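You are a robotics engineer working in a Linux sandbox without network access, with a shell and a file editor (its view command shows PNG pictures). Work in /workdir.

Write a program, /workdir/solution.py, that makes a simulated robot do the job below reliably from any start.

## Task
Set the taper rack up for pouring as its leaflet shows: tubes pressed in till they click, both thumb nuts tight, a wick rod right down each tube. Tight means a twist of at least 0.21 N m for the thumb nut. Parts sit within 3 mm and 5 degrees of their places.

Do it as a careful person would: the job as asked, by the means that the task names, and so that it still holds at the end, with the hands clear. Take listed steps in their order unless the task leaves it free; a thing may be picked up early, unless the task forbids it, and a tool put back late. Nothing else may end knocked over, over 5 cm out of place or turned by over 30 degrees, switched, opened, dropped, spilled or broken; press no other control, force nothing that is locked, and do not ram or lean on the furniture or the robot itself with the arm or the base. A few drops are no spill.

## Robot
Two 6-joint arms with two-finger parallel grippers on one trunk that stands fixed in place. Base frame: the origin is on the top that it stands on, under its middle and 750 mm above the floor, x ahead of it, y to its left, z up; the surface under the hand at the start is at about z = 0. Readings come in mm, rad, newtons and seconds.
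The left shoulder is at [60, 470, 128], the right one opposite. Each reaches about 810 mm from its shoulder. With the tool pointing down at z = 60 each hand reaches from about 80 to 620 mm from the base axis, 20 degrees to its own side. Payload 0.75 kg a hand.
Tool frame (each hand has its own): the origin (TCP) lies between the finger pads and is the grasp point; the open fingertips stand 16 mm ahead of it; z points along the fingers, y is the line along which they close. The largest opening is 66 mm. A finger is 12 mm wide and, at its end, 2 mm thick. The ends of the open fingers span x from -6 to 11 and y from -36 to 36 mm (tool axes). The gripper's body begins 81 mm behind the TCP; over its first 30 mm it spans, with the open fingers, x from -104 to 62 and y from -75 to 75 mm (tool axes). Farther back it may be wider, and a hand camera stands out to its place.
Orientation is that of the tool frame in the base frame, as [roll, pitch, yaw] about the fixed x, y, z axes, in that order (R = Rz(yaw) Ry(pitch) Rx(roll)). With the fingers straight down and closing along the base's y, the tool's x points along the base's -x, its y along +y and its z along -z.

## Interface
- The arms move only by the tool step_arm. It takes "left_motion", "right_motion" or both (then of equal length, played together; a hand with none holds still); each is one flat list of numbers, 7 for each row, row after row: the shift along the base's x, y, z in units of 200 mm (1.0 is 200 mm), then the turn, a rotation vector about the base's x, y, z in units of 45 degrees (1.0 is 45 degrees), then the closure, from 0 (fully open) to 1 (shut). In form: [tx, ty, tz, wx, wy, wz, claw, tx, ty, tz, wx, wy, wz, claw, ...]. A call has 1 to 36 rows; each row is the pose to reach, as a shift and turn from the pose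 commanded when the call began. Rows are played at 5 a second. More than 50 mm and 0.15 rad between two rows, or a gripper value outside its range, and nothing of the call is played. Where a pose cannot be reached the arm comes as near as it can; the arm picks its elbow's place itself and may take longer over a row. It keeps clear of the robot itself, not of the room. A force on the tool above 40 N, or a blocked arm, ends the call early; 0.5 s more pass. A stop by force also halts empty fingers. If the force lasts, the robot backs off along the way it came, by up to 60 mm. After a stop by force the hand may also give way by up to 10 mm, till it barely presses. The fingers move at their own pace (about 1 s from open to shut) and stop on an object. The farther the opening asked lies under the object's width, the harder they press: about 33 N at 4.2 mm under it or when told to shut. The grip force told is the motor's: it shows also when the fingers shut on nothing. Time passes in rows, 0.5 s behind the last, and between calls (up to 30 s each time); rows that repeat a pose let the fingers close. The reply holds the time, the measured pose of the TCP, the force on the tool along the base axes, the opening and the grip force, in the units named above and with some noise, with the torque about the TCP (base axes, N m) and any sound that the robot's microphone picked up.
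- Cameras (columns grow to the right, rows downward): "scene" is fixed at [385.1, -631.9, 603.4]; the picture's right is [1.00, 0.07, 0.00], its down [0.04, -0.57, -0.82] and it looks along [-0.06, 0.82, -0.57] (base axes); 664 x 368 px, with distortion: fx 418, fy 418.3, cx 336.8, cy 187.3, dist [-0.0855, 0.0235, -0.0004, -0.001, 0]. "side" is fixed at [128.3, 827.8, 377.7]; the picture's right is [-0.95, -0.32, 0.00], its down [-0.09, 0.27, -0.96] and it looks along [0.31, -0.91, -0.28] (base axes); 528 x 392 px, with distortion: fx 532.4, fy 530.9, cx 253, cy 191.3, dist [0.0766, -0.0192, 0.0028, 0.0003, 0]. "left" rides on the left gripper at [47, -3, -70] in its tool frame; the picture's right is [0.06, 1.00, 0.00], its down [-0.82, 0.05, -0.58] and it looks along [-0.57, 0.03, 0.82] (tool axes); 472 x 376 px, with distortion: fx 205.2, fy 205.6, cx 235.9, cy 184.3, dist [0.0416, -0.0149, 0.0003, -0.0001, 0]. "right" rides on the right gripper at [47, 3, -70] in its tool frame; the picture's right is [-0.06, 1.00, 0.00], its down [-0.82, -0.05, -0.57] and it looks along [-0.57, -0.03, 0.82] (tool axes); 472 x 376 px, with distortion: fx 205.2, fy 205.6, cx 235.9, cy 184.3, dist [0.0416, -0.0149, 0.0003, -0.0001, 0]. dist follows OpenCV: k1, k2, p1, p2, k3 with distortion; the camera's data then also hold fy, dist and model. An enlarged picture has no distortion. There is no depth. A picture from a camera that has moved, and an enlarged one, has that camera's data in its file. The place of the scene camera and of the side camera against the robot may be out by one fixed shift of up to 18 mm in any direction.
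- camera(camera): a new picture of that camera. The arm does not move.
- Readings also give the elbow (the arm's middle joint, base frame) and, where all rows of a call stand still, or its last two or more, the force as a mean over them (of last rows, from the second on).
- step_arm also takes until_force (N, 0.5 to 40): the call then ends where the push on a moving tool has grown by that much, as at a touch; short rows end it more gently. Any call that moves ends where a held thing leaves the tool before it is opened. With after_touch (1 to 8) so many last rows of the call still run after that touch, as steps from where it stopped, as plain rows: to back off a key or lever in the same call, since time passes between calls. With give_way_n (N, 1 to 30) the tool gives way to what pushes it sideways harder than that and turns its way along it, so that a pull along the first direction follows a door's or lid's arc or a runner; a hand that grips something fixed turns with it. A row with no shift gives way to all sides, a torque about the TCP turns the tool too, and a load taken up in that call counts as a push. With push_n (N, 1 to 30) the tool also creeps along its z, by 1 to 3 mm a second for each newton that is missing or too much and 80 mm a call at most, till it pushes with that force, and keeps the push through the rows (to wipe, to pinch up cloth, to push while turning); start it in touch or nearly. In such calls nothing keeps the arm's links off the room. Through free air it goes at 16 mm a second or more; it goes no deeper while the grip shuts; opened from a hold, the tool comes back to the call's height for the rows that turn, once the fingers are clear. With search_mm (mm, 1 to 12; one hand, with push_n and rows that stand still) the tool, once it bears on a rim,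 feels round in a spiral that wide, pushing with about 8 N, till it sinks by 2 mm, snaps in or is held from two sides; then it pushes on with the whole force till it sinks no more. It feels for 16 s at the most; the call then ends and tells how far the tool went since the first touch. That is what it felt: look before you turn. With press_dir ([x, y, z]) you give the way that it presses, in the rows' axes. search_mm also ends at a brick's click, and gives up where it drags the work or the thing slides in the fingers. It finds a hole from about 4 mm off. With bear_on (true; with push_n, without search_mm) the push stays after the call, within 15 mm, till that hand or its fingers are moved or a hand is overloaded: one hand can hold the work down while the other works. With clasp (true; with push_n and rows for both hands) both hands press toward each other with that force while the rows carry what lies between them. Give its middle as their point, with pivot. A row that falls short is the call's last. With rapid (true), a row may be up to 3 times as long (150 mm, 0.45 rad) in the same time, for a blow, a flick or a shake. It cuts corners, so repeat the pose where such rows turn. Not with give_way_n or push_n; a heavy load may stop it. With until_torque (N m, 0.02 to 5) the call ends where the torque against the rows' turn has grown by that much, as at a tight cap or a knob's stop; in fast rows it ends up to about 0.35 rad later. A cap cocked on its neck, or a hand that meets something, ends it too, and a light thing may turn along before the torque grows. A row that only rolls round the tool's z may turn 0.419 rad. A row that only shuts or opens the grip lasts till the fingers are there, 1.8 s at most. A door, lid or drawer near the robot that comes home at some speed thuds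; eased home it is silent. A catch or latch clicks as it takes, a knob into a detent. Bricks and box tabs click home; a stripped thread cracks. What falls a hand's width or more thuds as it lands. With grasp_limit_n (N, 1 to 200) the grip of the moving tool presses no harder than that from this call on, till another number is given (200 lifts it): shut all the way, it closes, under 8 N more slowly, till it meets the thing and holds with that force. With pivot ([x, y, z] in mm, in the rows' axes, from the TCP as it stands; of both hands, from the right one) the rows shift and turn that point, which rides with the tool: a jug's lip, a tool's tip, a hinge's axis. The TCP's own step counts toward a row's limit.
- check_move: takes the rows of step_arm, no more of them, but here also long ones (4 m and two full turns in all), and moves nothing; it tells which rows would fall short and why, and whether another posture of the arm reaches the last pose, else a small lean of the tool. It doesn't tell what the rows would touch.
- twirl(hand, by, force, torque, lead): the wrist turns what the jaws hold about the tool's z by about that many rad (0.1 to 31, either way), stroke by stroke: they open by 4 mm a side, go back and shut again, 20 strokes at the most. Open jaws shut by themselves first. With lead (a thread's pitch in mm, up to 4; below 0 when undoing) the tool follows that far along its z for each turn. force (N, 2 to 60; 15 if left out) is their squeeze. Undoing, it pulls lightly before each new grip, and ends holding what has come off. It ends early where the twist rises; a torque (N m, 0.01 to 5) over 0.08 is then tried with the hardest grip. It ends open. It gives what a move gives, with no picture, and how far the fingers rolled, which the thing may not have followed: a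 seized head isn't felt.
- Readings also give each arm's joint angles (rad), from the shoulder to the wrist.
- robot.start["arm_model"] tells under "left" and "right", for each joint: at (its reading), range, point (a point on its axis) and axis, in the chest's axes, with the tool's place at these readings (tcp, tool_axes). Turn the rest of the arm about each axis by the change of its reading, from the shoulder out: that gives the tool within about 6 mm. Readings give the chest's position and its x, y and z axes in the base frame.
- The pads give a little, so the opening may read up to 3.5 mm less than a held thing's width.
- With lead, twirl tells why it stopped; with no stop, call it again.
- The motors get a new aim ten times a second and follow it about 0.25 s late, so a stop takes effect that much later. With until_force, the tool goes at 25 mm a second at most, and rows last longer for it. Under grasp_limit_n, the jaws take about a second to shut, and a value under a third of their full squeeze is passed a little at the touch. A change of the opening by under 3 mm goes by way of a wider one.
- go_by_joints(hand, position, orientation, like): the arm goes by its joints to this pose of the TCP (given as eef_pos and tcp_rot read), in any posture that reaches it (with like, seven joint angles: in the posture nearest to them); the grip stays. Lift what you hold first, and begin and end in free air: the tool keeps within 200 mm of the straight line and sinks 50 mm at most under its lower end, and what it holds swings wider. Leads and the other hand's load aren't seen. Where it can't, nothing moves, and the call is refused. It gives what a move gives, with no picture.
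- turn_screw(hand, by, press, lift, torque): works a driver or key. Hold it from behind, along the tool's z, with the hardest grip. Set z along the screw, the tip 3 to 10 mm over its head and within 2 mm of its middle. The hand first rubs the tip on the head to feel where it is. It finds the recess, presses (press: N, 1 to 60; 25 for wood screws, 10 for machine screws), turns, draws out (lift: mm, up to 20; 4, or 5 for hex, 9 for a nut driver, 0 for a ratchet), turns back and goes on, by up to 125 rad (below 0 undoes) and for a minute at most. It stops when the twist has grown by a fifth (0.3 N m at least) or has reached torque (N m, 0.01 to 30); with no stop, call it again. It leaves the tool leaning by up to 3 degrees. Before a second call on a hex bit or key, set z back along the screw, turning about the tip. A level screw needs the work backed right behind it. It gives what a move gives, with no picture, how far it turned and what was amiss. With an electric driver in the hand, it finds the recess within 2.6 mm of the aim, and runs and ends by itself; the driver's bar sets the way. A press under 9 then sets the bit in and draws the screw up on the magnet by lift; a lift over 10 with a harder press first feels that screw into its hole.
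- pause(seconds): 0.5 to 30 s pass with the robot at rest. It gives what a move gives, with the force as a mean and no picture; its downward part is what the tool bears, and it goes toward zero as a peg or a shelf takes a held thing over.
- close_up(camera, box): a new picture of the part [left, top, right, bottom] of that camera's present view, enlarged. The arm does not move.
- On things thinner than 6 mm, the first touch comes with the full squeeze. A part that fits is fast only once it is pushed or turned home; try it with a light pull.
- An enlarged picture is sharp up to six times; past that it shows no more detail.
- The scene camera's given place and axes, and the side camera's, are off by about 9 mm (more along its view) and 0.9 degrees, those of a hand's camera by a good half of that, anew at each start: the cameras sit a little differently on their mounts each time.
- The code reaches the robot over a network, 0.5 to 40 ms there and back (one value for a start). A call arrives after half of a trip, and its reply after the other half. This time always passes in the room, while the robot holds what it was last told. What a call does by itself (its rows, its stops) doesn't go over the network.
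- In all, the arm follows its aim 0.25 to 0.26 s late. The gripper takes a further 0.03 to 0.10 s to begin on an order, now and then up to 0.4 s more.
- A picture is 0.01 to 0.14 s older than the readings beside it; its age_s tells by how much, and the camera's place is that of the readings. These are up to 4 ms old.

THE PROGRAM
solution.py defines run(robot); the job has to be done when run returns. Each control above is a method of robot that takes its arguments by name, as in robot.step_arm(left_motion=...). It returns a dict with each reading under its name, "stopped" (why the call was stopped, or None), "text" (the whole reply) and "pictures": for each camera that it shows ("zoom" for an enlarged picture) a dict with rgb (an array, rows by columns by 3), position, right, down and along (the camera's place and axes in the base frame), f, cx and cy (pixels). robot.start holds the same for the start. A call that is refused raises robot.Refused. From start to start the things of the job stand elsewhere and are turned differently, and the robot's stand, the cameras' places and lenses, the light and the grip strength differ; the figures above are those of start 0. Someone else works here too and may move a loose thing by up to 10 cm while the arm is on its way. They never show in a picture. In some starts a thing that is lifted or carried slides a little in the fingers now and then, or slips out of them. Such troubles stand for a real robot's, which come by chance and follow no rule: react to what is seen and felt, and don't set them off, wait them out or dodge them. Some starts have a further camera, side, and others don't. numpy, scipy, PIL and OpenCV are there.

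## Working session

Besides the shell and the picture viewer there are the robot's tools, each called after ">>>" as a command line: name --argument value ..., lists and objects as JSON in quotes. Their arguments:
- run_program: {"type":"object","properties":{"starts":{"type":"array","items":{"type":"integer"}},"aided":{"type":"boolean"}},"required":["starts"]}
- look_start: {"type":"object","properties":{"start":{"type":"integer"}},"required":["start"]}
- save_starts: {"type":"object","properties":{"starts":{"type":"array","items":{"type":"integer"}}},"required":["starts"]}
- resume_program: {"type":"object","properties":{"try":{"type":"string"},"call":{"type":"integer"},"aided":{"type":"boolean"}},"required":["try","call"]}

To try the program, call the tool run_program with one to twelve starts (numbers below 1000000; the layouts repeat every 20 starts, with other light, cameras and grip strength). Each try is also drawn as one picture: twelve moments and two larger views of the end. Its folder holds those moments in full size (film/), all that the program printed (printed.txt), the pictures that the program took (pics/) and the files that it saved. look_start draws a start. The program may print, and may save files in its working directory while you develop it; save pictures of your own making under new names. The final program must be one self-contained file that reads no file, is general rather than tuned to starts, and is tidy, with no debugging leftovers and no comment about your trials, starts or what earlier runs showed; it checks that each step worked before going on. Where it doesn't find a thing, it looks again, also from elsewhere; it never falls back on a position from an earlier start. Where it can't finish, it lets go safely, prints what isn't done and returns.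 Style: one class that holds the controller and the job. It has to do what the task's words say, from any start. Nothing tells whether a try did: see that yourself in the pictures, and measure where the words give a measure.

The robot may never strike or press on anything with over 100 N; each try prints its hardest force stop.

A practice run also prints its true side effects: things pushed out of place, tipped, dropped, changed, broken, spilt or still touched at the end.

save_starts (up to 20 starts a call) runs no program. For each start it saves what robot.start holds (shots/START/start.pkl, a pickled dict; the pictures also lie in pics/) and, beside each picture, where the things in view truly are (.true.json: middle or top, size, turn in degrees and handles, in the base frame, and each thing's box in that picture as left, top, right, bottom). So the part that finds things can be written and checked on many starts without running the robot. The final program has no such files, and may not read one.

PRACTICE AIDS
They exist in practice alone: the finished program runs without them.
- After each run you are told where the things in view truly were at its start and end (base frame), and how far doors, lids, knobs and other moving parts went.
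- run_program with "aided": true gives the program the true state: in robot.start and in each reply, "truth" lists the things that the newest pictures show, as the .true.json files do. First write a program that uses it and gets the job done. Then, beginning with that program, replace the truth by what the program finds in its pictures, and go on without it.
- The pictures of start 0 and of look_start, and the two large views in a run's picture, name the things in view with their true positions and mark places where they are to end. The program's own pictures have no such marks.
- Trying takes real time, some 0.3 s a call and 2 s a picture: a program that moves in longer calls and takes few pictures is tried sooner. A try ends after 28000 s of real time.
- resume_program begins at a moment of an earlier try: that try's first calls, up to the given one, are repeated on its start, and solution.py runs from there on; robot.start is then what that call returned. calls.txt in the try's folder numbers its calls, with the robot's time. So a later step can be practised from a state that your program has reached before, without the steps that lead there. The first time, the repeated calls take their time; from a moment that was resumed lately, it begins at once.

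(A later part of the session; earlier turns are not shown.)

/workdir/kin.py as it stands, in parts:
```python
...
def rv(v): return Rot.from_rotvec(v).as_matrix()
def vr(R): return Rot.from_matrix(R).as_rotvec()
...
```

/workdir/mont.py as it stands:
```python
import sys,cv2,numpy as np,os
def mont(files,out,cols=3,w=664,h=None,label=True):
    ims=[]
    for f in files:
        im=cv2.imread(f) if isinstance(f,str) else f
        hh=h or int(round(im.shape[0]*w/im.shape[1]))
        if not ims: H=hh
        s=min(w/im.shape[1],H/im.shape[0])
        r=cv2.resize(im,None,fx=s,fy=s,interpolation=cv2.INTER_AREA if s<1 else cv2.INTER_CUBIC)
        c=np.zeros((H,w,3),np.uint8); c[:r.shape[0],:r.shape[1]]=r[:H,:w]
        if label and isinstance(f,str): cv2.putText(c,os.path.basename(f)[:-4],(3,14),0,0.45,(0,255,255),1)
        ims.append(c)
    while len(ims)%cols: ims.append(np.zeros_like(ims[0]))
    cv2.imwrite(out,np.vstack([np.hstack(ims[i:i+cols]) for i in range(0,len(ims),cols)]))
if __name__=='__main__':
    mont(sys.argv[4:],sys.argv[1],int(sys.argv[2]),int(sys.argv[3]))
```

View /workdir/pics/m.png

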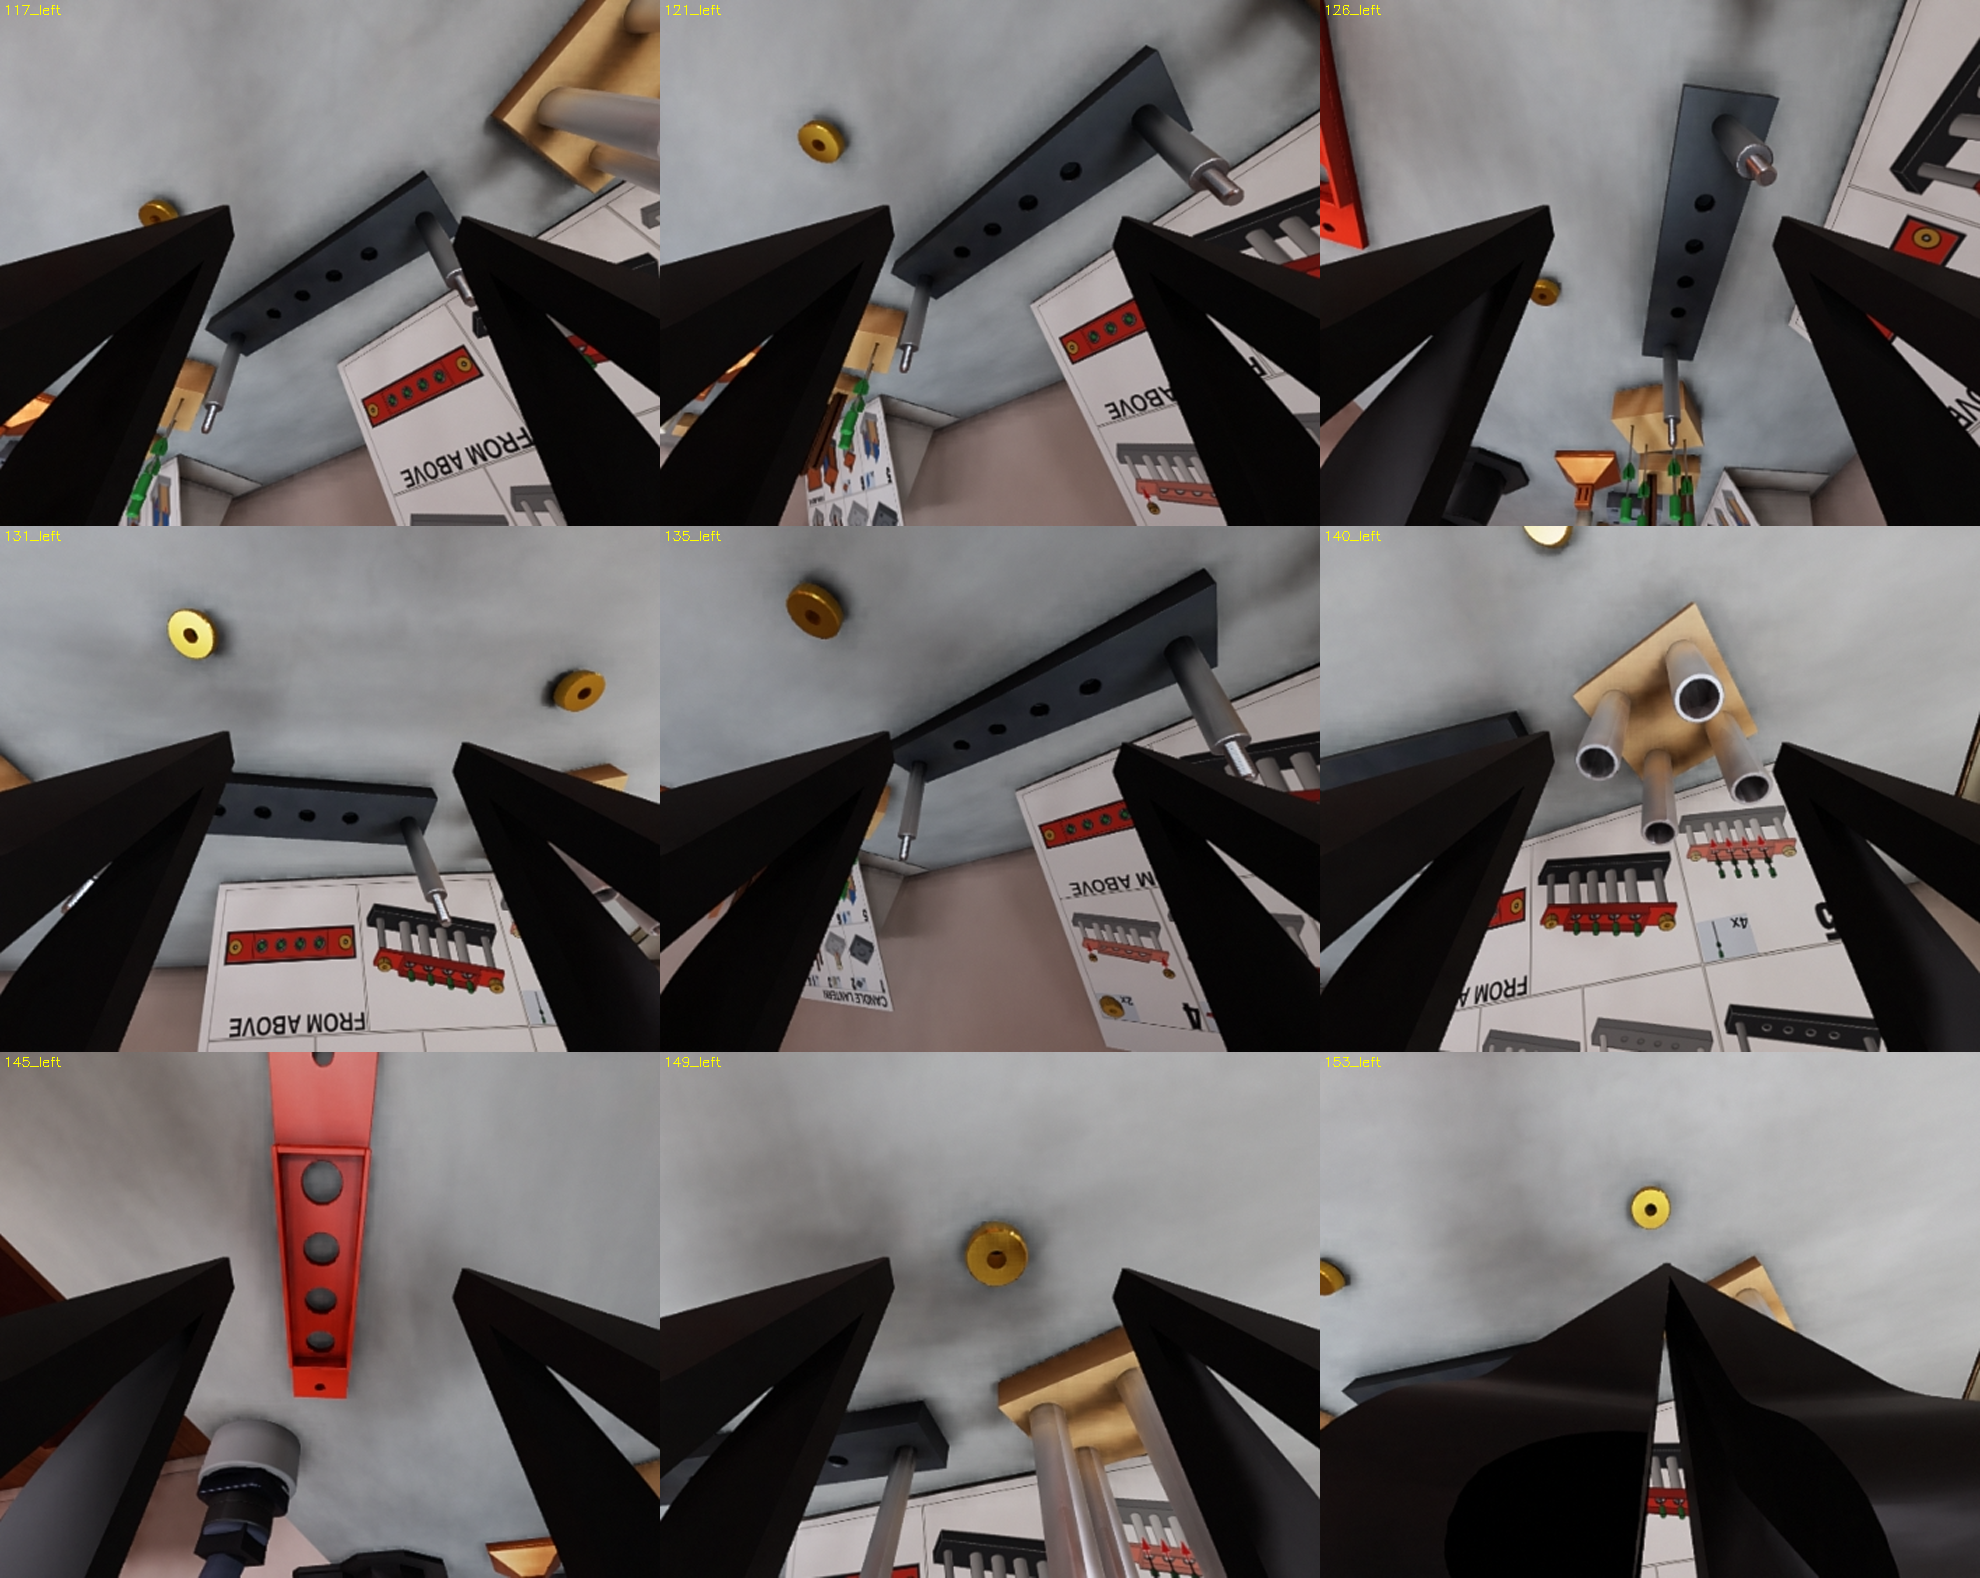

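```bash
cd /workdir; cat > meas.py <<'E'
import json,cv2,numpy as np,pickle
from kin import *
from scipy.optimize import least_squares
np.set_printoptions(precision=2,suppress=True,linewidth=200)
def load(f):
    j=json.load(open(f+'.json')); j={k:(np.array(v) if isinstance(v,list) else v) for k,v in j.items()}
    j['rgb']=cv2.imread(f+'.png')[:,:,::-1].copy()
    j['R']=Rot.from_matrix(np.column_stack([j['right'],j['down'],j['along']])).as_matrix()
    return j
def projc(p,X):
    x=X[...,0]/X[...,2];y=X[...,1]/X[...,2]
    if 'dist' in p:
        k1,k2,p1,p2,k3=p['dist']; r=x*x+y*y; g=1+r*(k1+r*(k2+r*k3))
        x,y=x*g+2*p1*x*y+p2*(r+2*x*x),y*g+p1*(r+2*y*y)+2*p2*x*y
    return np.stack([p['f']*x+p['cx'],p.get('fy',p['f'])*y+p['cy']],-1)
def grid(f,out,box,s):
    im=cv2.imread(f)[box[1]:box[3],box[0]:box[2]]
    im=(255*(im/255.)**0.55).astype(np.uint8)
    im=cv2.resize(im,None,fx=s,fy=s,interpolation=cv2.INTER_CUBIC)
    cv2.imwrite(out,im)
E
python3 - <<'E'
import cv2,numpy as np
ims=[]
for n in ('122_zoom','127_zoom','146_zoom','141_zoom'):
    im=cv2.imread(f'/workdir/runs/003_start0/pics/{n}.png')
    im=(255*(im/255.)**0.55).astype(np.uint8)
    ims.append(cv2.resize(im,None,fx=2,fy=2,interpolation=cv2.INTER_CUBIC))
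cv2.imwrite('/workdir/pics/m.png',np.vstack([np.hstack(ims[:2]),np.hstack(ims[2:])]))
E
cat runs/003_start0/pics/122_zoom.json runs/003_start0/pics/121_left.json
```

```text
{"position": [318.9, 167.0, 231.9], "right": [0.7252, 0.6883, -0.0166], "down": [0.4995, -0.5094, 0.7007], "along": [0.4739, -0.5164, -0.7133], "f": 415.3, "cx": 235.7, "cy": 366.3, "age_s": 0.044}{"position": [318.9, 167.0, 231.9], "right": [0.7252, 0.6883, -0.0166], "down": [0.4995, -0.5094, 0.7007], "along": [0.4739, -0.5164, -0.7133], "f": 205.2, "cx": 235.9, "cy": 184.3, "fy": 205.6, "dist": [0.0416, -0.0149, 0.0003, -0.0001, 0], "model": "radial", "age_s": 0.051}
```

View /workdir/pics/m.png

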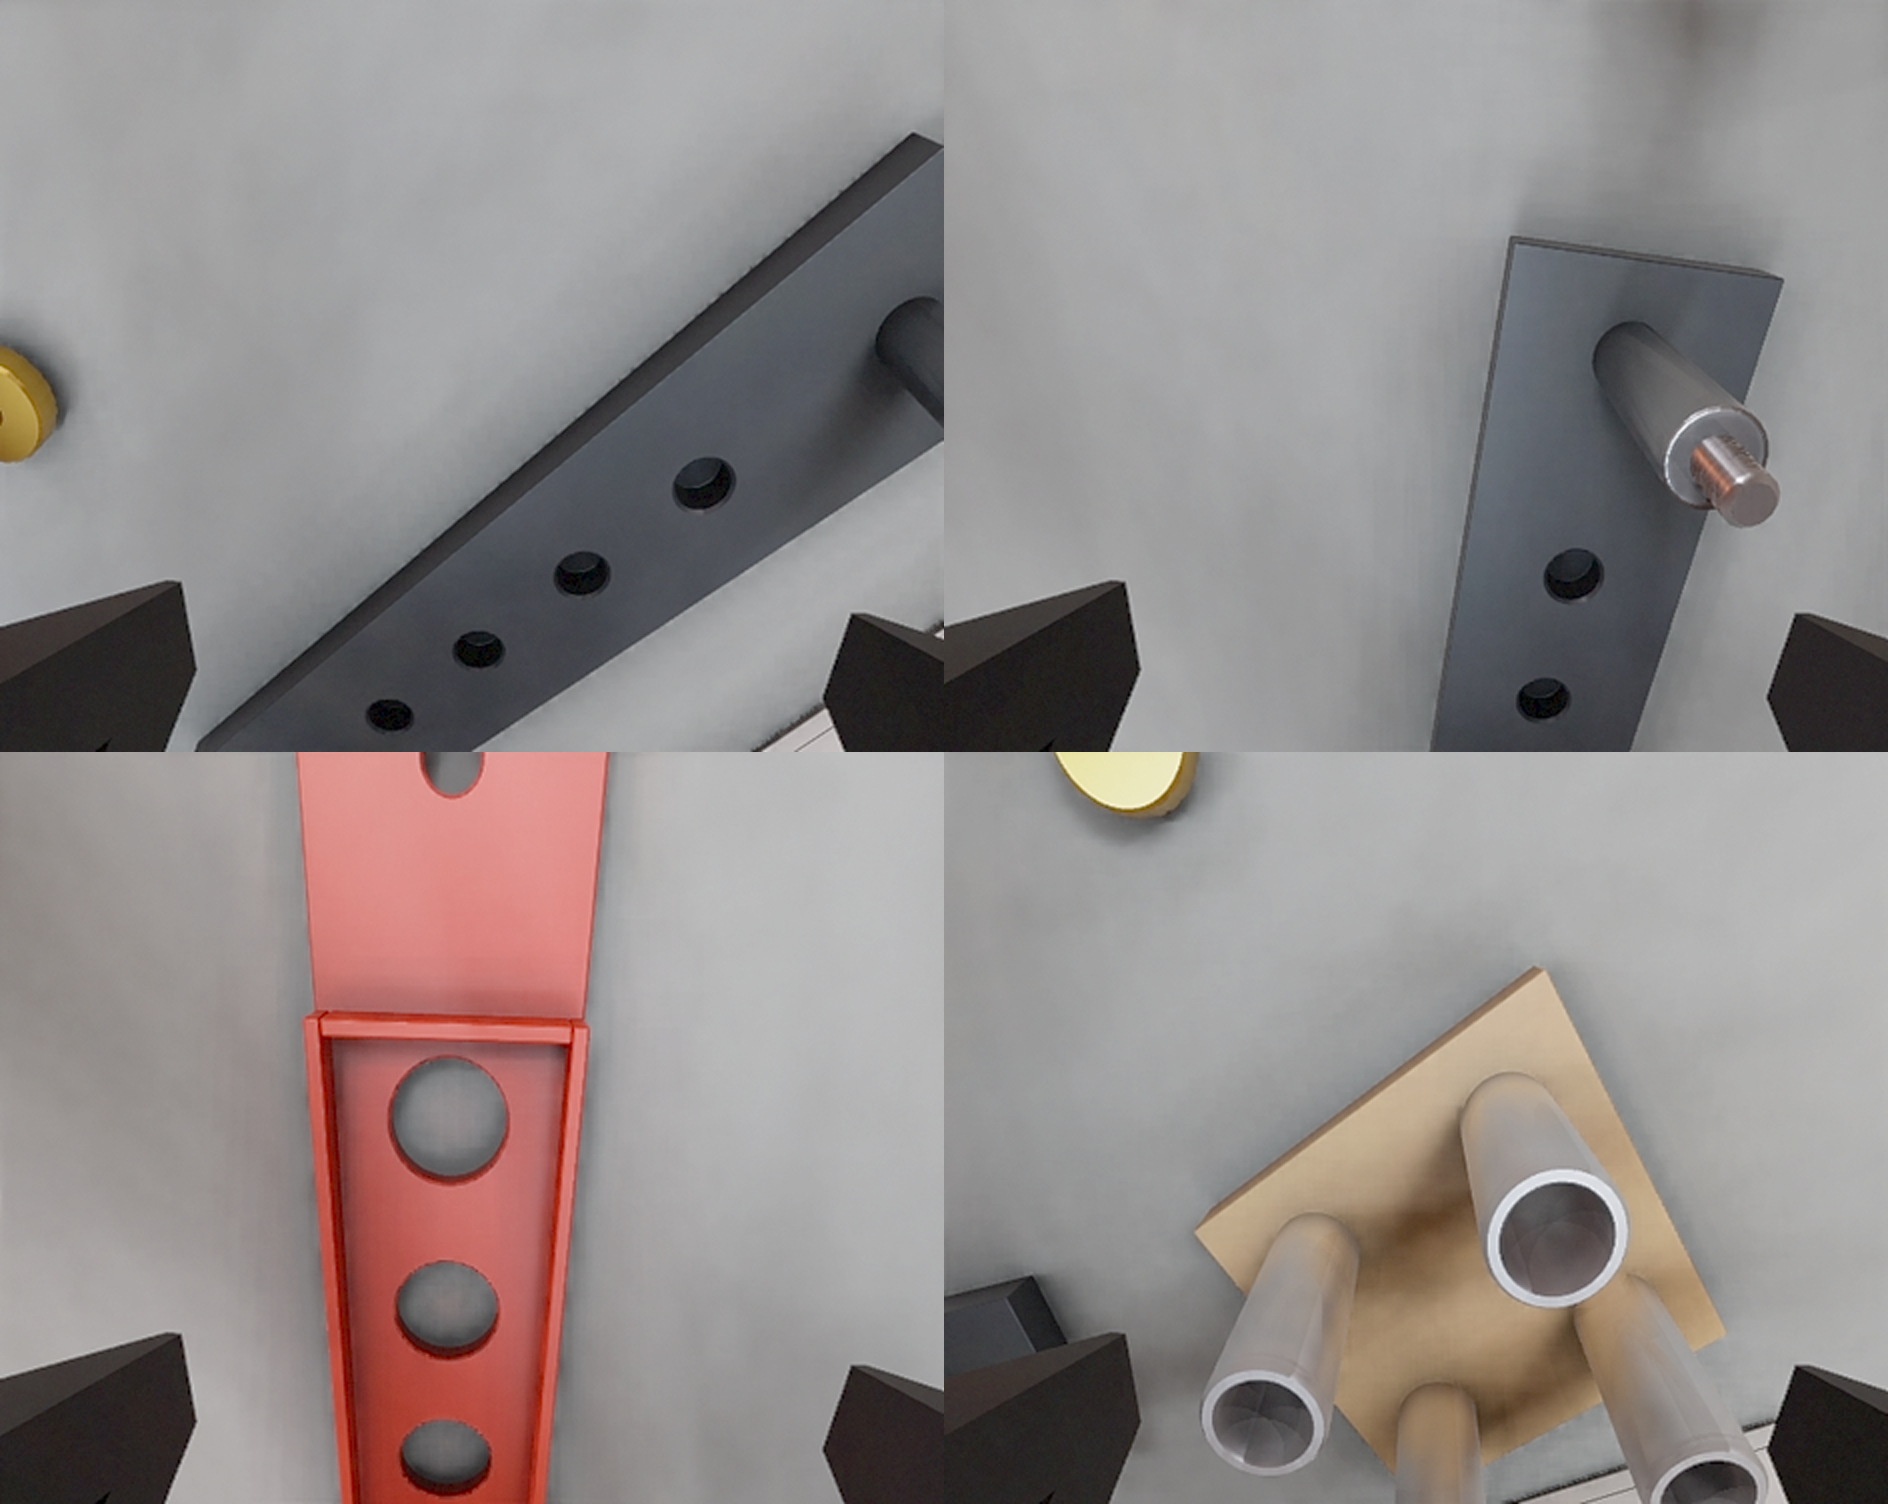

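```bash
cd /workdir; cat >> meas.py <<'E'
from scipy.ndimage import map_coordinates
def box_edges(lo,hi):
    out=[]
    for ax in range(3):
        o=[i for i in range(3) if i!=ax]
        for a in (0,1):
            for b in (0,1):
                p=np.array(lo,float);p[o[0]]=(lo,hi)[a][o[0]];p[o[1]]=(lo,hi)[b][o[1]]
                q=p.copy();q[ax]=hi[ax]
                out.append(('line',p,q,int(np.clip((hi[ax]-lo[ax])/6,3,40))))
    return out
def sample(feats,c):
    P=[];T=[];I=[]
    for i,f in enumerate(feats):
        if f[0]=='line':
            a,b,n=np.array(f[1],float),np.array(f[2],float),f[3]
            t=(np.arange(n)+.5)/n; p=a+t[:,None]*(b-a); tt=np.tile((b-a)/np.linalg.norm(b-a),(n,1))
        elif f[0]=='ring':
            n=f[3];t=np.arange(n)*2*np.pi/n
            p=np.array(f[1])+f[2]*np.c_[np.cos(t),np.sin(t),0*t];tt=np.c_[-np.sin(t),np.cos(t),0*t]
        else:
            _,xy,r,z0,z1,n=f
            d=c[:2]-xy;D=np.linalg.norm(d);a0=np.arctan2(d[1],d[0]);da=np.arccos(min(1,r/D))
            z=z0+(z1-z0)*(np.arange(n)+.5)/n
            p=np.vstack([np.c_[np.full(n,xy[0]+r*np.cos(a0+s*da)),np.full(n,xy[1]+r*np.sin(a0+s*da)),z] for s in(1,-1)])
            tt=np.repeat([[0,0,1.],[0,0,-1.]],n,0)
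        P.append(p);T.append(tt);I+=[i]*len(p)
    return np.vstack(P),np.vstack(T),np.array(I)
def hidden(P,c,solids,m=0.4):
    D=c-P;h=np.zeros(len(P),bool)
    with np.errstate(all='ignore'):
      for s in solids:
        if s[0]=='box':
            t0=(np.array(s[1])+m-P)/D;t1=(np.array(s[2])-m-P)/D
            a=np.minimum(t0,t1).max(1);b=np.maximum(t0,t1).min(1)
        else:
            _,xy,r,z0,z1=s;o=P[:,:2]-xy;A=(D[:,:2]**2).sum(1);B=(o*D[:,:2]).sum(1);disc=B*B-A*((o*o).sum(1)-(r-m)**2)
            sq=np.sqrt(disc);u0=(z0+m-P[:,2])/D[:,2];u1=(z1-m-P[:,2])/D[:,2]
            a=np.maximum((-B-sq)/A,np.minimum(u0,u1));b=np.minimum((-B+sq)/A,np.maximum(u0,u1))
        h|=(a<b)&(b>0)&(a<1)
    return h
def find(img,uv,nrm,rng):
    s=np.arange(-rng-1,rng+1.01,0.5);tg=nrm[:,::-1]*[1,-1]
    pr=0
    for k in(-1,0,1):
        xy=uv[:,None]+s[None,:,None]*nrm[:,None]+k*tg[:,None]
        pr=pr+cv2.remap(img,xy[...,0].astype('f4'),xy[...,1].astype('f4'),cv2.INTER_CUBIC,borderMode=cv2.BORDER_REPLICATE)/3
    g=np.linalg.norm(pr[:,2:]-pr[:,:-2],axis=2);s=s[1:-1]
    pk=(g[:,1:-1]>=g[:,2:])&(g[:,1:-1]>g[:,:-2])
    sc=g[:,1:-1]*pk*np.exp(-.5*(s[1:-1]/(rng*.7))**2)
    i=sc.argmax(1)+1;n=np.arange(len(uv))
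    a,b,c=g[n,i-1],g[n,i],g[n,i+1]
    return s[i]+.25*(a-c)/np.minimum(a-2*b+c,-1e-6),sc.max(1)
def fingermask(p):
    dark=(cv2.GaussianBlur(p['rgb'].astype('f4').max(2),(0,0),1)<p.get('thr',24)).astype('u1')
    dark=cv2.morphologyEx(dark,cv2.MORPH_OPEN,np.ones((3,3)))
    n,l=cv2.connectedComponents(dark)
    ids=set(l[-1])-{0}
    return cv2.dilate(np.isin(l,list(ids)).astype('u1'),np.ones((7,7)))>0
def joint_fit(model,dims,free,views,ranges=(4,3,2,1.5,1.5),show=None):
    """views: list of dict(pics=[..],R=,t=): camera pose in object frame"""
    for rng in ranges:
        obs=[]
        for v in views:
            feats,sol=model(dims);P,T,I=sample(feats,v['t']);vis=~hidden(P,v['t'],sol)
            for p in v['pics']:
                Xc=(P-v['t'])@v['R'];uv=projc(p,Xc);tg=projc(p,Xc+.1*T@v['R'])-uv;tg/=np.linalg.norm(tg,axis=1)[:,None]+1e-12;nr=tg[:,::-1]*[1,-1]
                H,W=p['rgb'].shape[:2]
                ok=vis&(Xc[:,2]>10)&(uv>4).all(1)&(uv<[W-5,H-5]).all(1)&(np.hypot(Xc[:,0],Xc[:,1])<1.6*Xc[:,2])
                if 'fm' not in p:p['fm']=fingermask(p)
                k=np.nonzero(ok)[0];k=k[~p['fm'][uv[k,1].astype(int),uv[k,0].astype(int)]]
                d,g=find(p['rgb'].astype('f4'),uv[k],nr[k],rng*(1 if 'dist' in p else 1.5));m=g>3
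                obs.append((v,p,k[m],uv[k][m]+d[m,None]*nr[k][m],nr[k][m]))
        def unpack(x):
            d=dict(dims);d.update({k:dims[k]+x[i] for i,k in enumerate(free)});x=x[len(free):].reshape(-1,6)
            return d,[(rv(y[:3]/200)@v['R'],v['t']+y[3:]) for v,y in zip(views,x)]
        def res(x):
            d,ps=unpack(x);feats,_=model(d);out=[]
            for v,(R,t) in zip(views,ps):
                P=(sample(feats,t)[0]-t)@R
                out+=[((projc(p,P[k])-uv)*nr).sum(1) for vv,p,k,uv,nr in obs if vv is v]
            return np.concatenate(out+[x*.02])
        s=least_squares(res,np.zeros(len(free)+6*len(views)),loss='cauchy',f_scale=rng/5,max_nfev=12)
        dims,ps=unpack(s.x)
        for v,(R,t) in zip(views,ps):v['R'],v['t']=R,t
    print('med res',np.median(np.abs(s.fun)),{k:round(float(dims[k]),2) for k in free})
    if show:
        ims=[]
        for v,p,k,uv,nr in obs:
            im=cv2.resize((255*(p['rgb'][:,:,::-1]/255.)**.6).astype('u1'),None,fx=2,fy=2,interpolation=cv2.INTER_CUBIC)
            for u in projc(p,((sample(model(dims)[0],v['t'])[0]-v['t'])@v['R'])[k]): cv2.circle(im,(int(round(u[0]*2+.5)),int(round(u[1]*2+.5))),1,(0,255,0),-1)
            ims.append(im)
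        from mont import mont
        mont(ims,show,2,944)
    return dims
def pnp(p,X,U,R,t):
    X=np.array(X,float);U=np.array(U,float)
    s=least_squares(lambda y:np.r_[(projc(p,(X-t-y[3:])@(rv(y[:3]/200)@R))-U).ravel(),y*.01],np.zeros(6))
    return rv(s.x[:3]/200)@R,t+s.x[3:],np.abs(s.fun).max()
E
cat > m_rack.py <<'E'
from meas import *
def rack(d):
    f=box_edges([-135,-d['w']/2,0],[135,d['w']/2,d['h']]);s=[('box',[-135,-d['w']/2,0],[135,d['w']/2,d['h']])]
    for k in(-1.5,-.5,.5,1.5):f.append(('ring',[k*d['pitch'],0,d['h']-.5],d['rh'],24))
    for k in(-1,1):
        xy=np.array([k*d['px'],0])
        f+=[('side',xy,d['rp'],d['h']+3,d['zs']-2,14),('ring',[*xy,d['zs']],d['rp']-.2,24),('side',xy,d['rs'],d['zs']+2,116,4),('ring',[*xy,d['zt']-.5],d['rs']-.3,16),('ring',[*xy,d['h']],d['rp'],16)]
        s+=[('cyl',xy,d['rp'],d['h'],d['zs']),('cyl',xy,d['rs'],d['zs'],d['zt'])]
    return f,s
dims=dict(w=60,h=18,pitch=36,rh=7,px=110,rp=8,zs=98,rs=4,zt=118)
D='runs/003_start0/pics/'
Ro=rv([0,0,np.radians(-95)]);to=np.array([428,67,0.])
sc=472/660
clicks={117:((0,0),[(369,254),(334,275),(302,295),(274,314)],[(469,301),(207,429)]),
121:((660,0),[(1071,171),(1028,202),(992,229),(962,252)],[(1234,197),(906,369)]),
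126:((1320,0),[(1704,203),(1693,246),(1685,282),(1678,312)],[(1765,176),(1673,442)]),
135:((660,526),[(1090,686),(1039,709),(997,729),(962,745)],[(1246,774),(904,857)])}
views=[]
for n,(o,hs,ps) in clicks.items():
    p=load(D+f'{n}_left');z=load(D+f'{n+1}_zoom')
    R=Ro.T@p['R'];t=Ro.T@(p['position']-to)
    X=[[k*36,0,18] for k in(-1.5,-.5,.5,1.5)]+[[-110,0,118],[110,0,118]]
    R,t,e=pnp(p,X,(np.array(hs+ps)-o+.5)*sc-.5,R,t);print(e)
    views.append(dict(pics=[p,z],R=R,t=t,n=n))
dims=joint_fit(rack,dims,['h','pitch','rh','px','rp','zs','rs'],views,ranges=(5,4,3,2,2,1.5,1.5))
dims=joint_fit(rack,dims,['w','h','pitch','rh','px','rp','zs','rs','zt'],views,ranges=(1.5,1.5),show='pics/m.png')
for v in views:
    p=v['pics'][0];R=Ro@v['R'];t=Ro@v['t']+to
    print(v['n'],'dpos',t-p['position'],'drot base',np.degrees(vr(R@p['R'].T)),'cam',np.degrees(vr(p['R'].T@R)))
E
python3 m_rack.py
```

```text
3.038652545272271
3.4782886315029486
3.4106046801826153
4.294795639975462
med res 0.17707233917941081 {'h': 20.04, 'pitch': 36.0, 'rh': 7.0, 'px': 115.1, 'rp': 7.94, 'zs': 99.21, 'rs': 3.96}Traceback (most recent call last):
  File "/workdir/m_rack.py", line 26, in <module>
    dims=joint_fit(rack,dims,['w','h','pitch','rh','px','rp','zs','rs','zt'],views,ranges=(1.5,1.5),show='pics/m.png')
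  File "/workdir/meas.py", line 103, in joint_fit
    s=least_squares(res,np.zeros(len(free)+6*len(views)),loss='cauchy',f_scale=rng/5,max_nfev=12)
    return func(*args, **kwargs)
    result = trf(vector_fun.fun, vector_fun.jac, x0, f0, J0, lb, ub, ftol, xtol,
                 gtol, max_nfev, x_scale, loss_function, tr_solver,
                 tr_options.copy(), verbose, callback=callback_wrapped)
    return trf_no_bounds(
        fun, jac, x0, f0, J0, ftol, xtol, gtol, max_nfev, x_scale,
        loss_function, tr_solver, tr_options, verbose, callback=callback)
    f_new = fun(x_new)
    self._update_fun()
    ~~~~~~~~~~~~~~~~^^
    self.f = self.fun_wrapped(xp_copy(self.x))
             ~~~~~~~~~~~~~~~~^^^^^^^^^^^^^^^^^
    return np.atleast_1d(self.fun(x))
                         ~~~~~~~~^^^
    return self.f(x, *self.args, **self.kwargs)
           ~~~~~~^^^^^^^^^^^^^^^^^^^^^^^^^^^^^^
  File "/workdir/meas.py", line 101, in res
    out+=[((projc(p,P[k])-uv)*nr).sum(1) for vv,p,k,uv,nr in obs if vv is v]
                    ~^^^
IndexError: index 488 is out of bounds for axis 0 with size 488
```

View /workdir/pics/m.png

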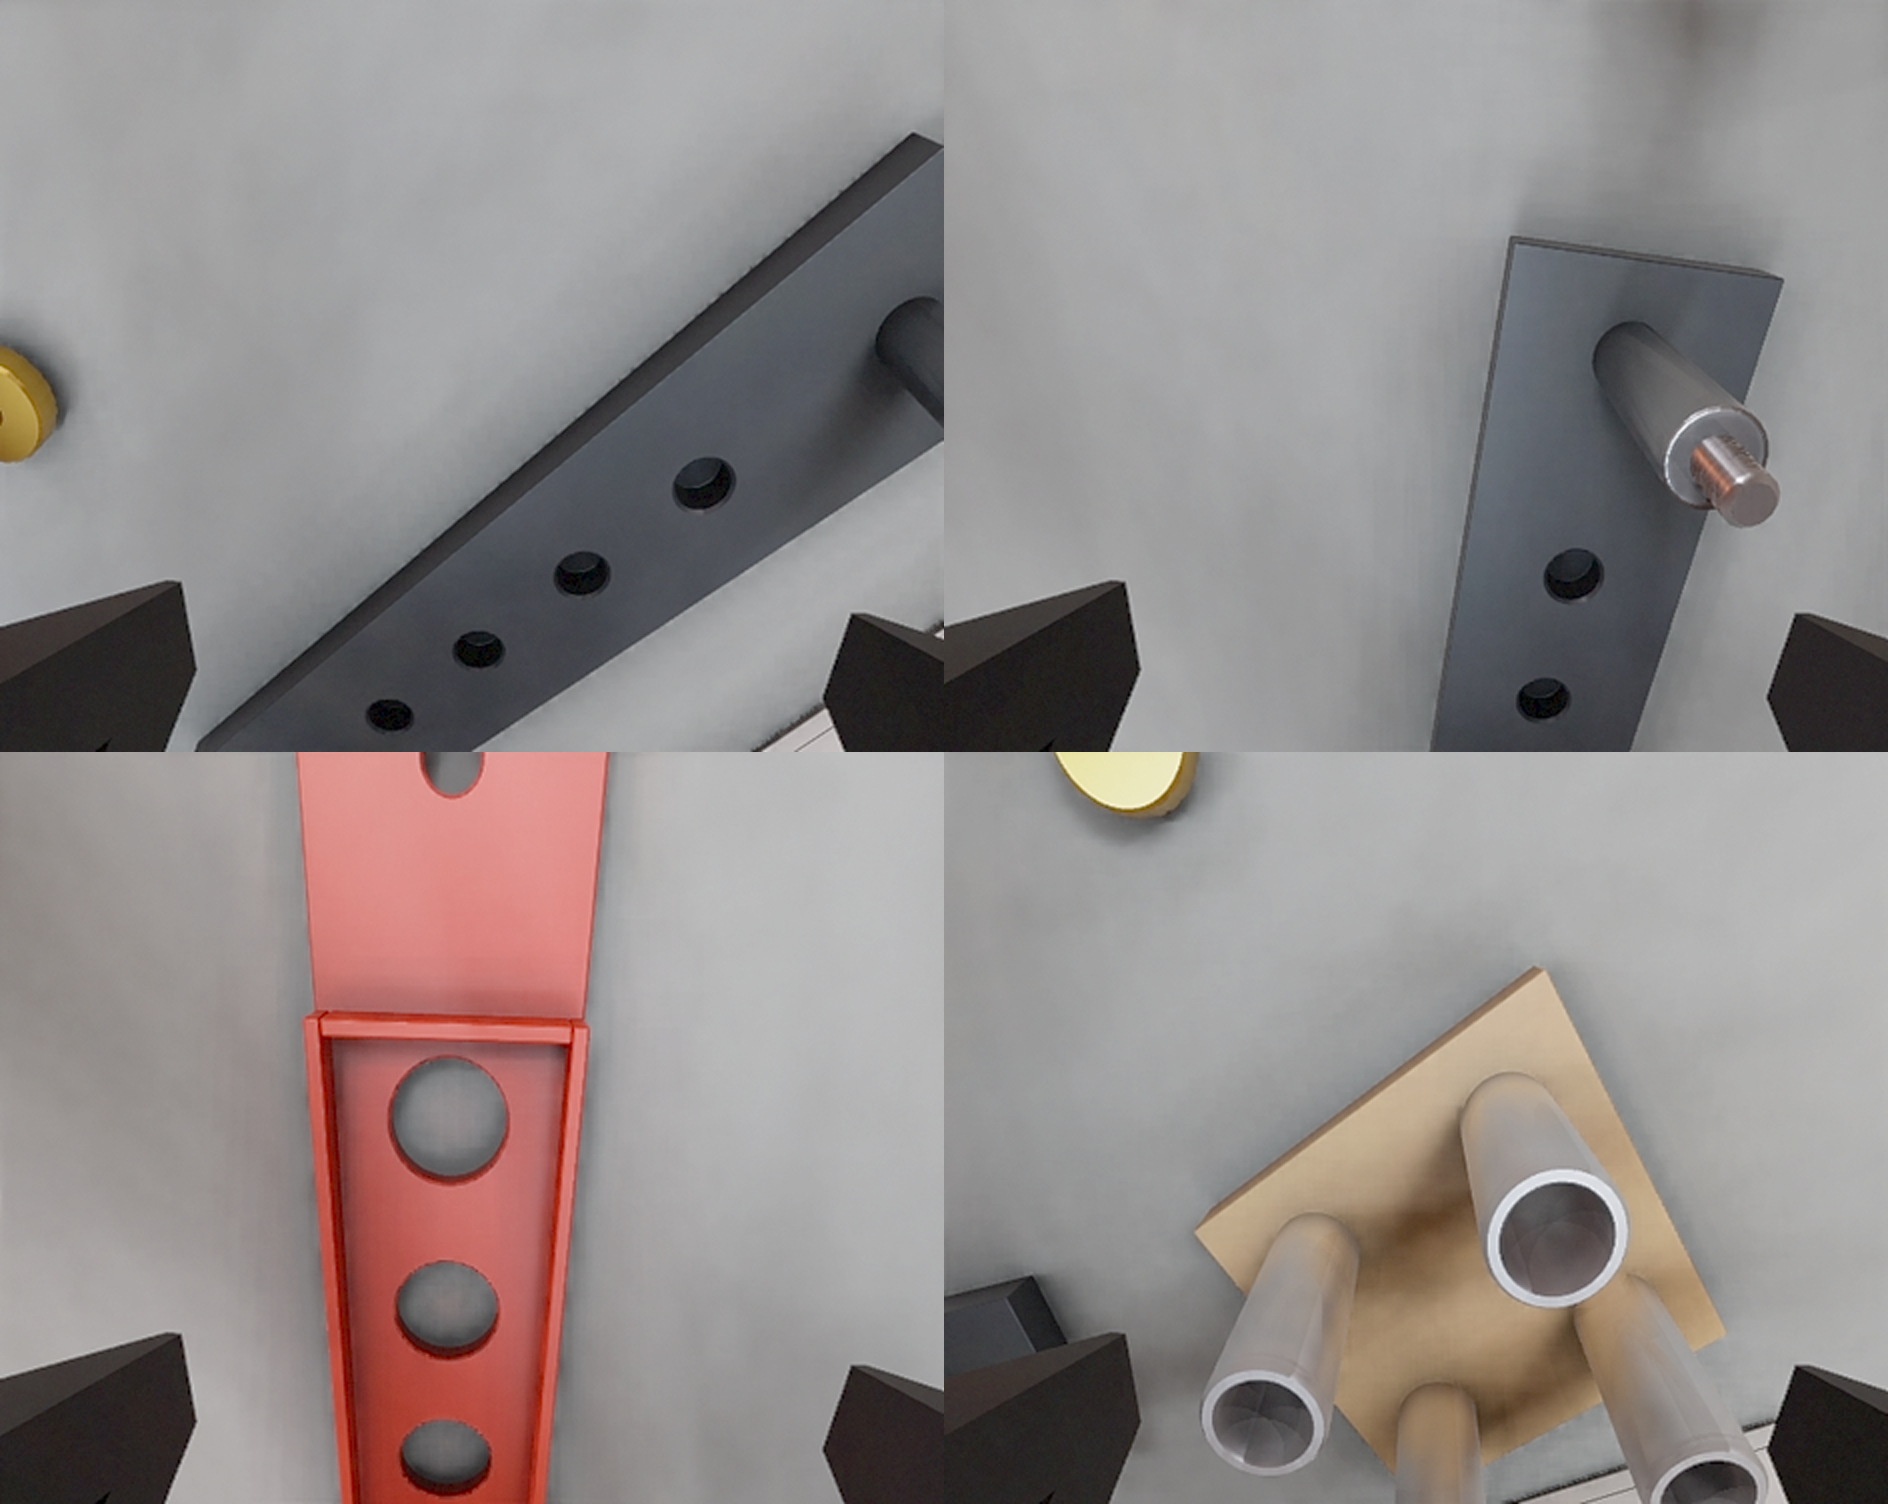

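```bash
cd /workdir; sed -i 's|int(np.clip((hi\[ax\]-lo\[ax\])/6,3,40))|(40,10,3)[ax]|' meas.py; python3 m_rack.py; cat > m_tr.py <<'E'
from meas import *
def trough(d):
    h=d['h'];a=d['a'];w=d['wall']
    f=box_edges([-130,-25,0],[130,25,h]);s=[('box',[-130,-25,0],[130,25,h])]
    for lo,hi in (([-a,-25,h],[a,-25+w,20]),([-a,25-w,h],[a,25,20]),([-a,-25+w,h],[-a+w,25-w,20]),([a-w,-25+w,h],[a,25-w,20])):
        f+=box_edges(lo,hi);s.append(('box',lo,hi))
    for k in(-1.5,-.5,.5,1.5):f.append(('ring',[k*d['pitch'],0,h],d['rh'],24))
    for k in(-1,1):f.append(('ring',[k*d['px'],0,h],d['rs'],24))
    return f,s
dims=dict(h=5,a=75,wall=3,pitch=36,rh=12,px=115,rs=5)
D='runs/003_start0/pics/'
Ro=rv([0,0,np.radians(70)]);to=np.array([145,189,0.])
sc=472/660
p=load(D+'145_left');z=load(D+'146_zoom')
R=Ro.T@p['R'];t=Ro.T@(p['position']-to)
X=[[k*36,0,5] for k in(1.5,.5,-.5,-1.5)]+[[115,0,5],[-115,0,5],[-130,25,5],[-130,-25,5]]
U=[(322,1182),(321,1248),(320,1300),(320,1340),(323,1055),(320,1387),(293,1397),(347,1398)]
R,t,e=pnp(p,X,(np.array(U)-(0,1052)+.5)*sc-.5,R,t);print(e)
views=[dict(pics=[p,z],R=R,t=t,n=145)]
dims=joint_fit(trough,dims,['h','a','wall','rh','rs'],views,ranges=(3,2,2,1.5,1.5),show='pics/m2.png')
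for v in views:
    p=v['pics'][0];R=Ro@v['R'];t=Ro@v['t']+to
    print(v['n'],'dpos',t-p['position'],'drot base',np.degrees(vr(R@p['R'].T)),'cam',np.degrees(vr(p['R'].T@R)))
def tubes(d):
    f=box_edges([-50,-50,0],[50,50,22]);s=[('box',[-50,-50,0],[50,50,22])]
    for i in(-1,1):
        for j in(-1,1):
            xy=np.array([i,j])*d['g']
            f+=[('side',xy,d['r'],30,104,14),('ring',[*xy,107],d['ri'],24),('ring',[*xy,106.5],d['r']-.2,24)]
            s+=[('cyl',xy,d['r'],22,107)]
    return f,s
dims=dict(g=28,r=10.7,ri=8.7)
Ro=rv([0,0,np.radians(-74)]);to=np.array([444,321,0.])
p=load(D+'140_left');z=load(D+'141_zoom')
R=Ro.T@p['R'];t=Ro.T@(p['position']-to)
X=(np.array([[409,340,107],[424,286,107],[478,301,107],[463,355,107]])-to)@Ro
X=np.vstack([X,[[-50,-50,22],[50,-50,22]]])
U=[(1699,696),(1599,761),(1658,832),(1750,787),(1697,606),(1574,697)]
R,t,e=pnp(p,X,(np.array(U)-(1320,526)+.5)*sc-.5,R,t);print(e)
views=[dict(pics=[p,z],R=R,t=t,n=140)]
dims=joint_fit(tubes,dims,['g','r','ri'],views,ranges=(3,2,2,1.5,1.5),show='pics/m3.png')
for v in views:
    p=v['pics'][0];R=Ro@v['R'];t=Ro@v['t']+to
    print(v['n'],'dpos',t-p['position'],'drot base',np.degrees(vr(R@p['R'].T)),'cam',np.degrees(vr(p['R'].T@R)))
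E
python3 m_tr.py; python3 -c "
import cv2,numpy as np
a=cv2.imread('pics/m2.png');b=cv2.imread('pics/m3.png');c=cv2.imread('pics/m.png')
cv2.imwrite('pics/m4.png',np.hstack([a[:,944+200:-200],b[:,944+200:-50],c[752:1504,944+300:]]))"
```

```text
3.038652545272271
3.4782886315029486
3.4106046801826153
4.294795639975462
med res 0.17707233917941081 {'h': 20.04, 'pitch': 36.0, 'rh': 7.0, 'px': 115.1, 'rp': 7.94, 'zs': 99.21, 'rs': 3.96}
med res 0.13403675577820345 {'w': 59.97, 'h': 17.19, 'pitch': 36.0, 'rh': 7.0, 'px': 115.16, 'rp': 7.92, 'zs': 95.99, 'rs': 3.93, 'zt': 114.51}
117 dpos [  2.97  -0.13 -13.99] drot base [ 0.5   0.72 -1.87] cam [ 0.88 -1.17  1.46]
121 dpos [  3.84  -1.72 -12.93] drot base [ 0.73  0.58 -1.85] cam [ 0.96 -1.23  1.36]
126 dpos [ -0.72   0.03 -13.84] drot base [ 0.47  0.6  -1.85] cam [ 0.55 -1.53  1.17]
135 dpos [  6.81  -2.29 -12.28] drot base [ 1.14  0.3  -1.72] cam [ 0.97 -1.09  1.48]
5.67286368905269
med res 0.22521341655914823 {'h': 6.99, 'a': 76.07, 'wall': 2.55, 'rh': 12.12, 'rs': 6.08}
145 dpos [  1.63   1.56 -11.37] drot base [ 0.5   1.15 -1.75] cam [ 0.17 -2.03  0.69]
0.8903767179575937
med res 0.23540861455923967 {'g': 29.21, 'r': 11.41, 'ri': 8.86}
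140 dpos [ 0.08 -1.79 -6.5 ] drot base [ 0.24  0.81 -1.17] cam [ 0.85 -0.68  0.94]
```

View /workdir/pics/m4.png

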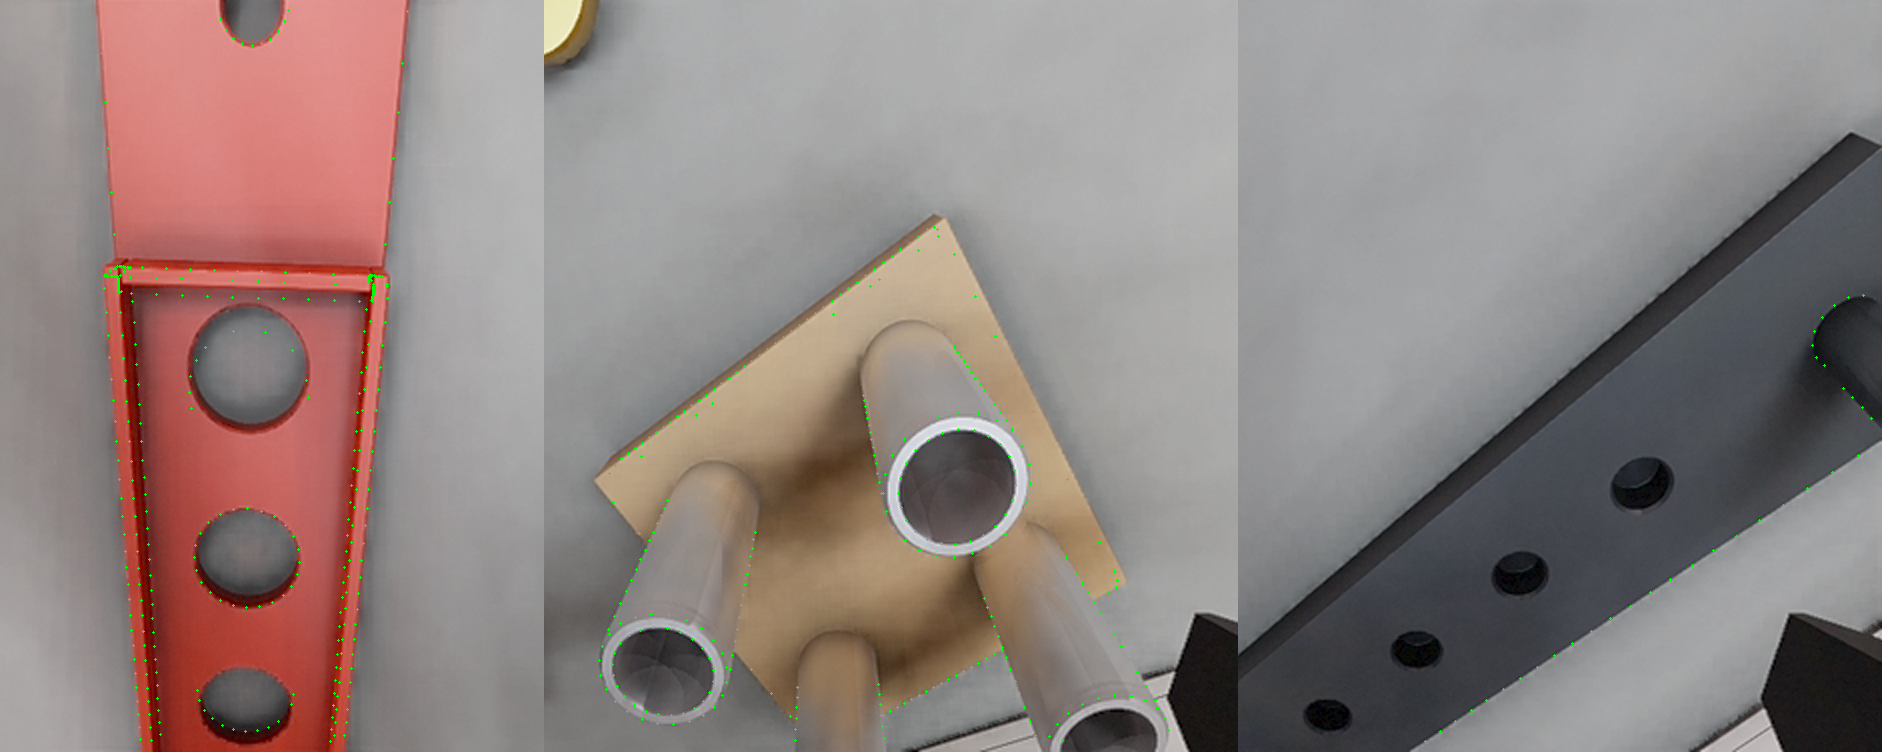

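```bash
cd /workdir; cat > f1.py <<'E'
from meas import *
from mont import mont
ims=[]
for s in range(20):
    st=pickle.load(open(f'shots/{s}/start.pkl','rb'))
    for h in('left','right'):
        p=st['pictures'][h];Rt=Rot.from_euler('xyz',st[h+'_tcp_rot']).as_matrix()
        R=Rot.from_matrix(np.column_stack([p['right'],p['down'],p['along']])).as_matrix()
        if s<5:print(s,h,Rt.T@(p['position']-st[h+'_eef_pos']),np.degrees(vr(Rt.T@R)),p['f'],p['fy'],p['cx'],p['cy'],p['dist'],st[h+'_finger_gap'])
        if s in(1,2,3,4,5,6):ims.append((255*(p['rgb'][:,:,::-1]/255.)**.5).astype('u1'))
mont(ims,'pics/m.png',4,472)
E
python3 f1.py
```

```text
0 left [ 47.74  -2.81 -69.85] [-28.05 -26.52  83.73] 205.2 205.6 235.9 184.3 [ 0.04 -0.01  0.   -0.    0.  ] 66.0
0 right [ 47.57   2.87 -70.12] [-26.88 -28.55  90.24] 205.2 205.6 235.9 184.3 [ 0.04 -0.01  0.   -0.    0.  ] 65.8
1 left [ 47.57  -3.29 -69.62] [-27.95 -26.48  83.68] 205.2 205.6 235.9 184.3 [ 0.04 -0.01  0.   -0.    0.  ] 65.8
1 right [ 47.61   2.47 -69.81] [-26.81 -28.54  90.25] 205.2 205.6 235.9 184.3 [ 0.04 -0.01  0.   -0.    0.  ] 66.0
2 left [ 47.07  -3.41 -70.01] [-28.1  -26.45  83.63] 205.2 205.6 235.9 184.3 [ 0.04 -0.01  0.   -0.    0.  ] 66.0
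2 right [ 47.38   2.61 -69.87] [-26.79 -28.52  90.2 ] 205.2 205.6 235.9 184.3 [ 0.04 -0.01  0.   -0.    0.  ] 65.9
3 left [ 47.18  -3.32 -70.06] [-28.11 -26.5   83.7 ] 205.2 205.6 235.9 184.3 [ 0.04 -0.01  0.   -0.    0.  ] 66.3
3 right [ 47.39   2.38 -70.27] [-26.87 -28.53  90.32] 205.2 205.6 235.9 184.3 [ 0.04 -0.01  0.   -0.    0.  ] 65.9
4 left [ 44.62  -3.15 -66.41] [-28.06 -26.41  83.59] 205.2 205.6 235.9 184.3 [ 0.04 -0.01  0.   -0.    0.  ] 65.8
4 right [ 47.61   2.67 -70.12] [-26.99 -28.45  90.26] 205.2 205.6 235.9 184.3 [ 0.04 -0.01  0.   -0.    0.  ] 65.9
```

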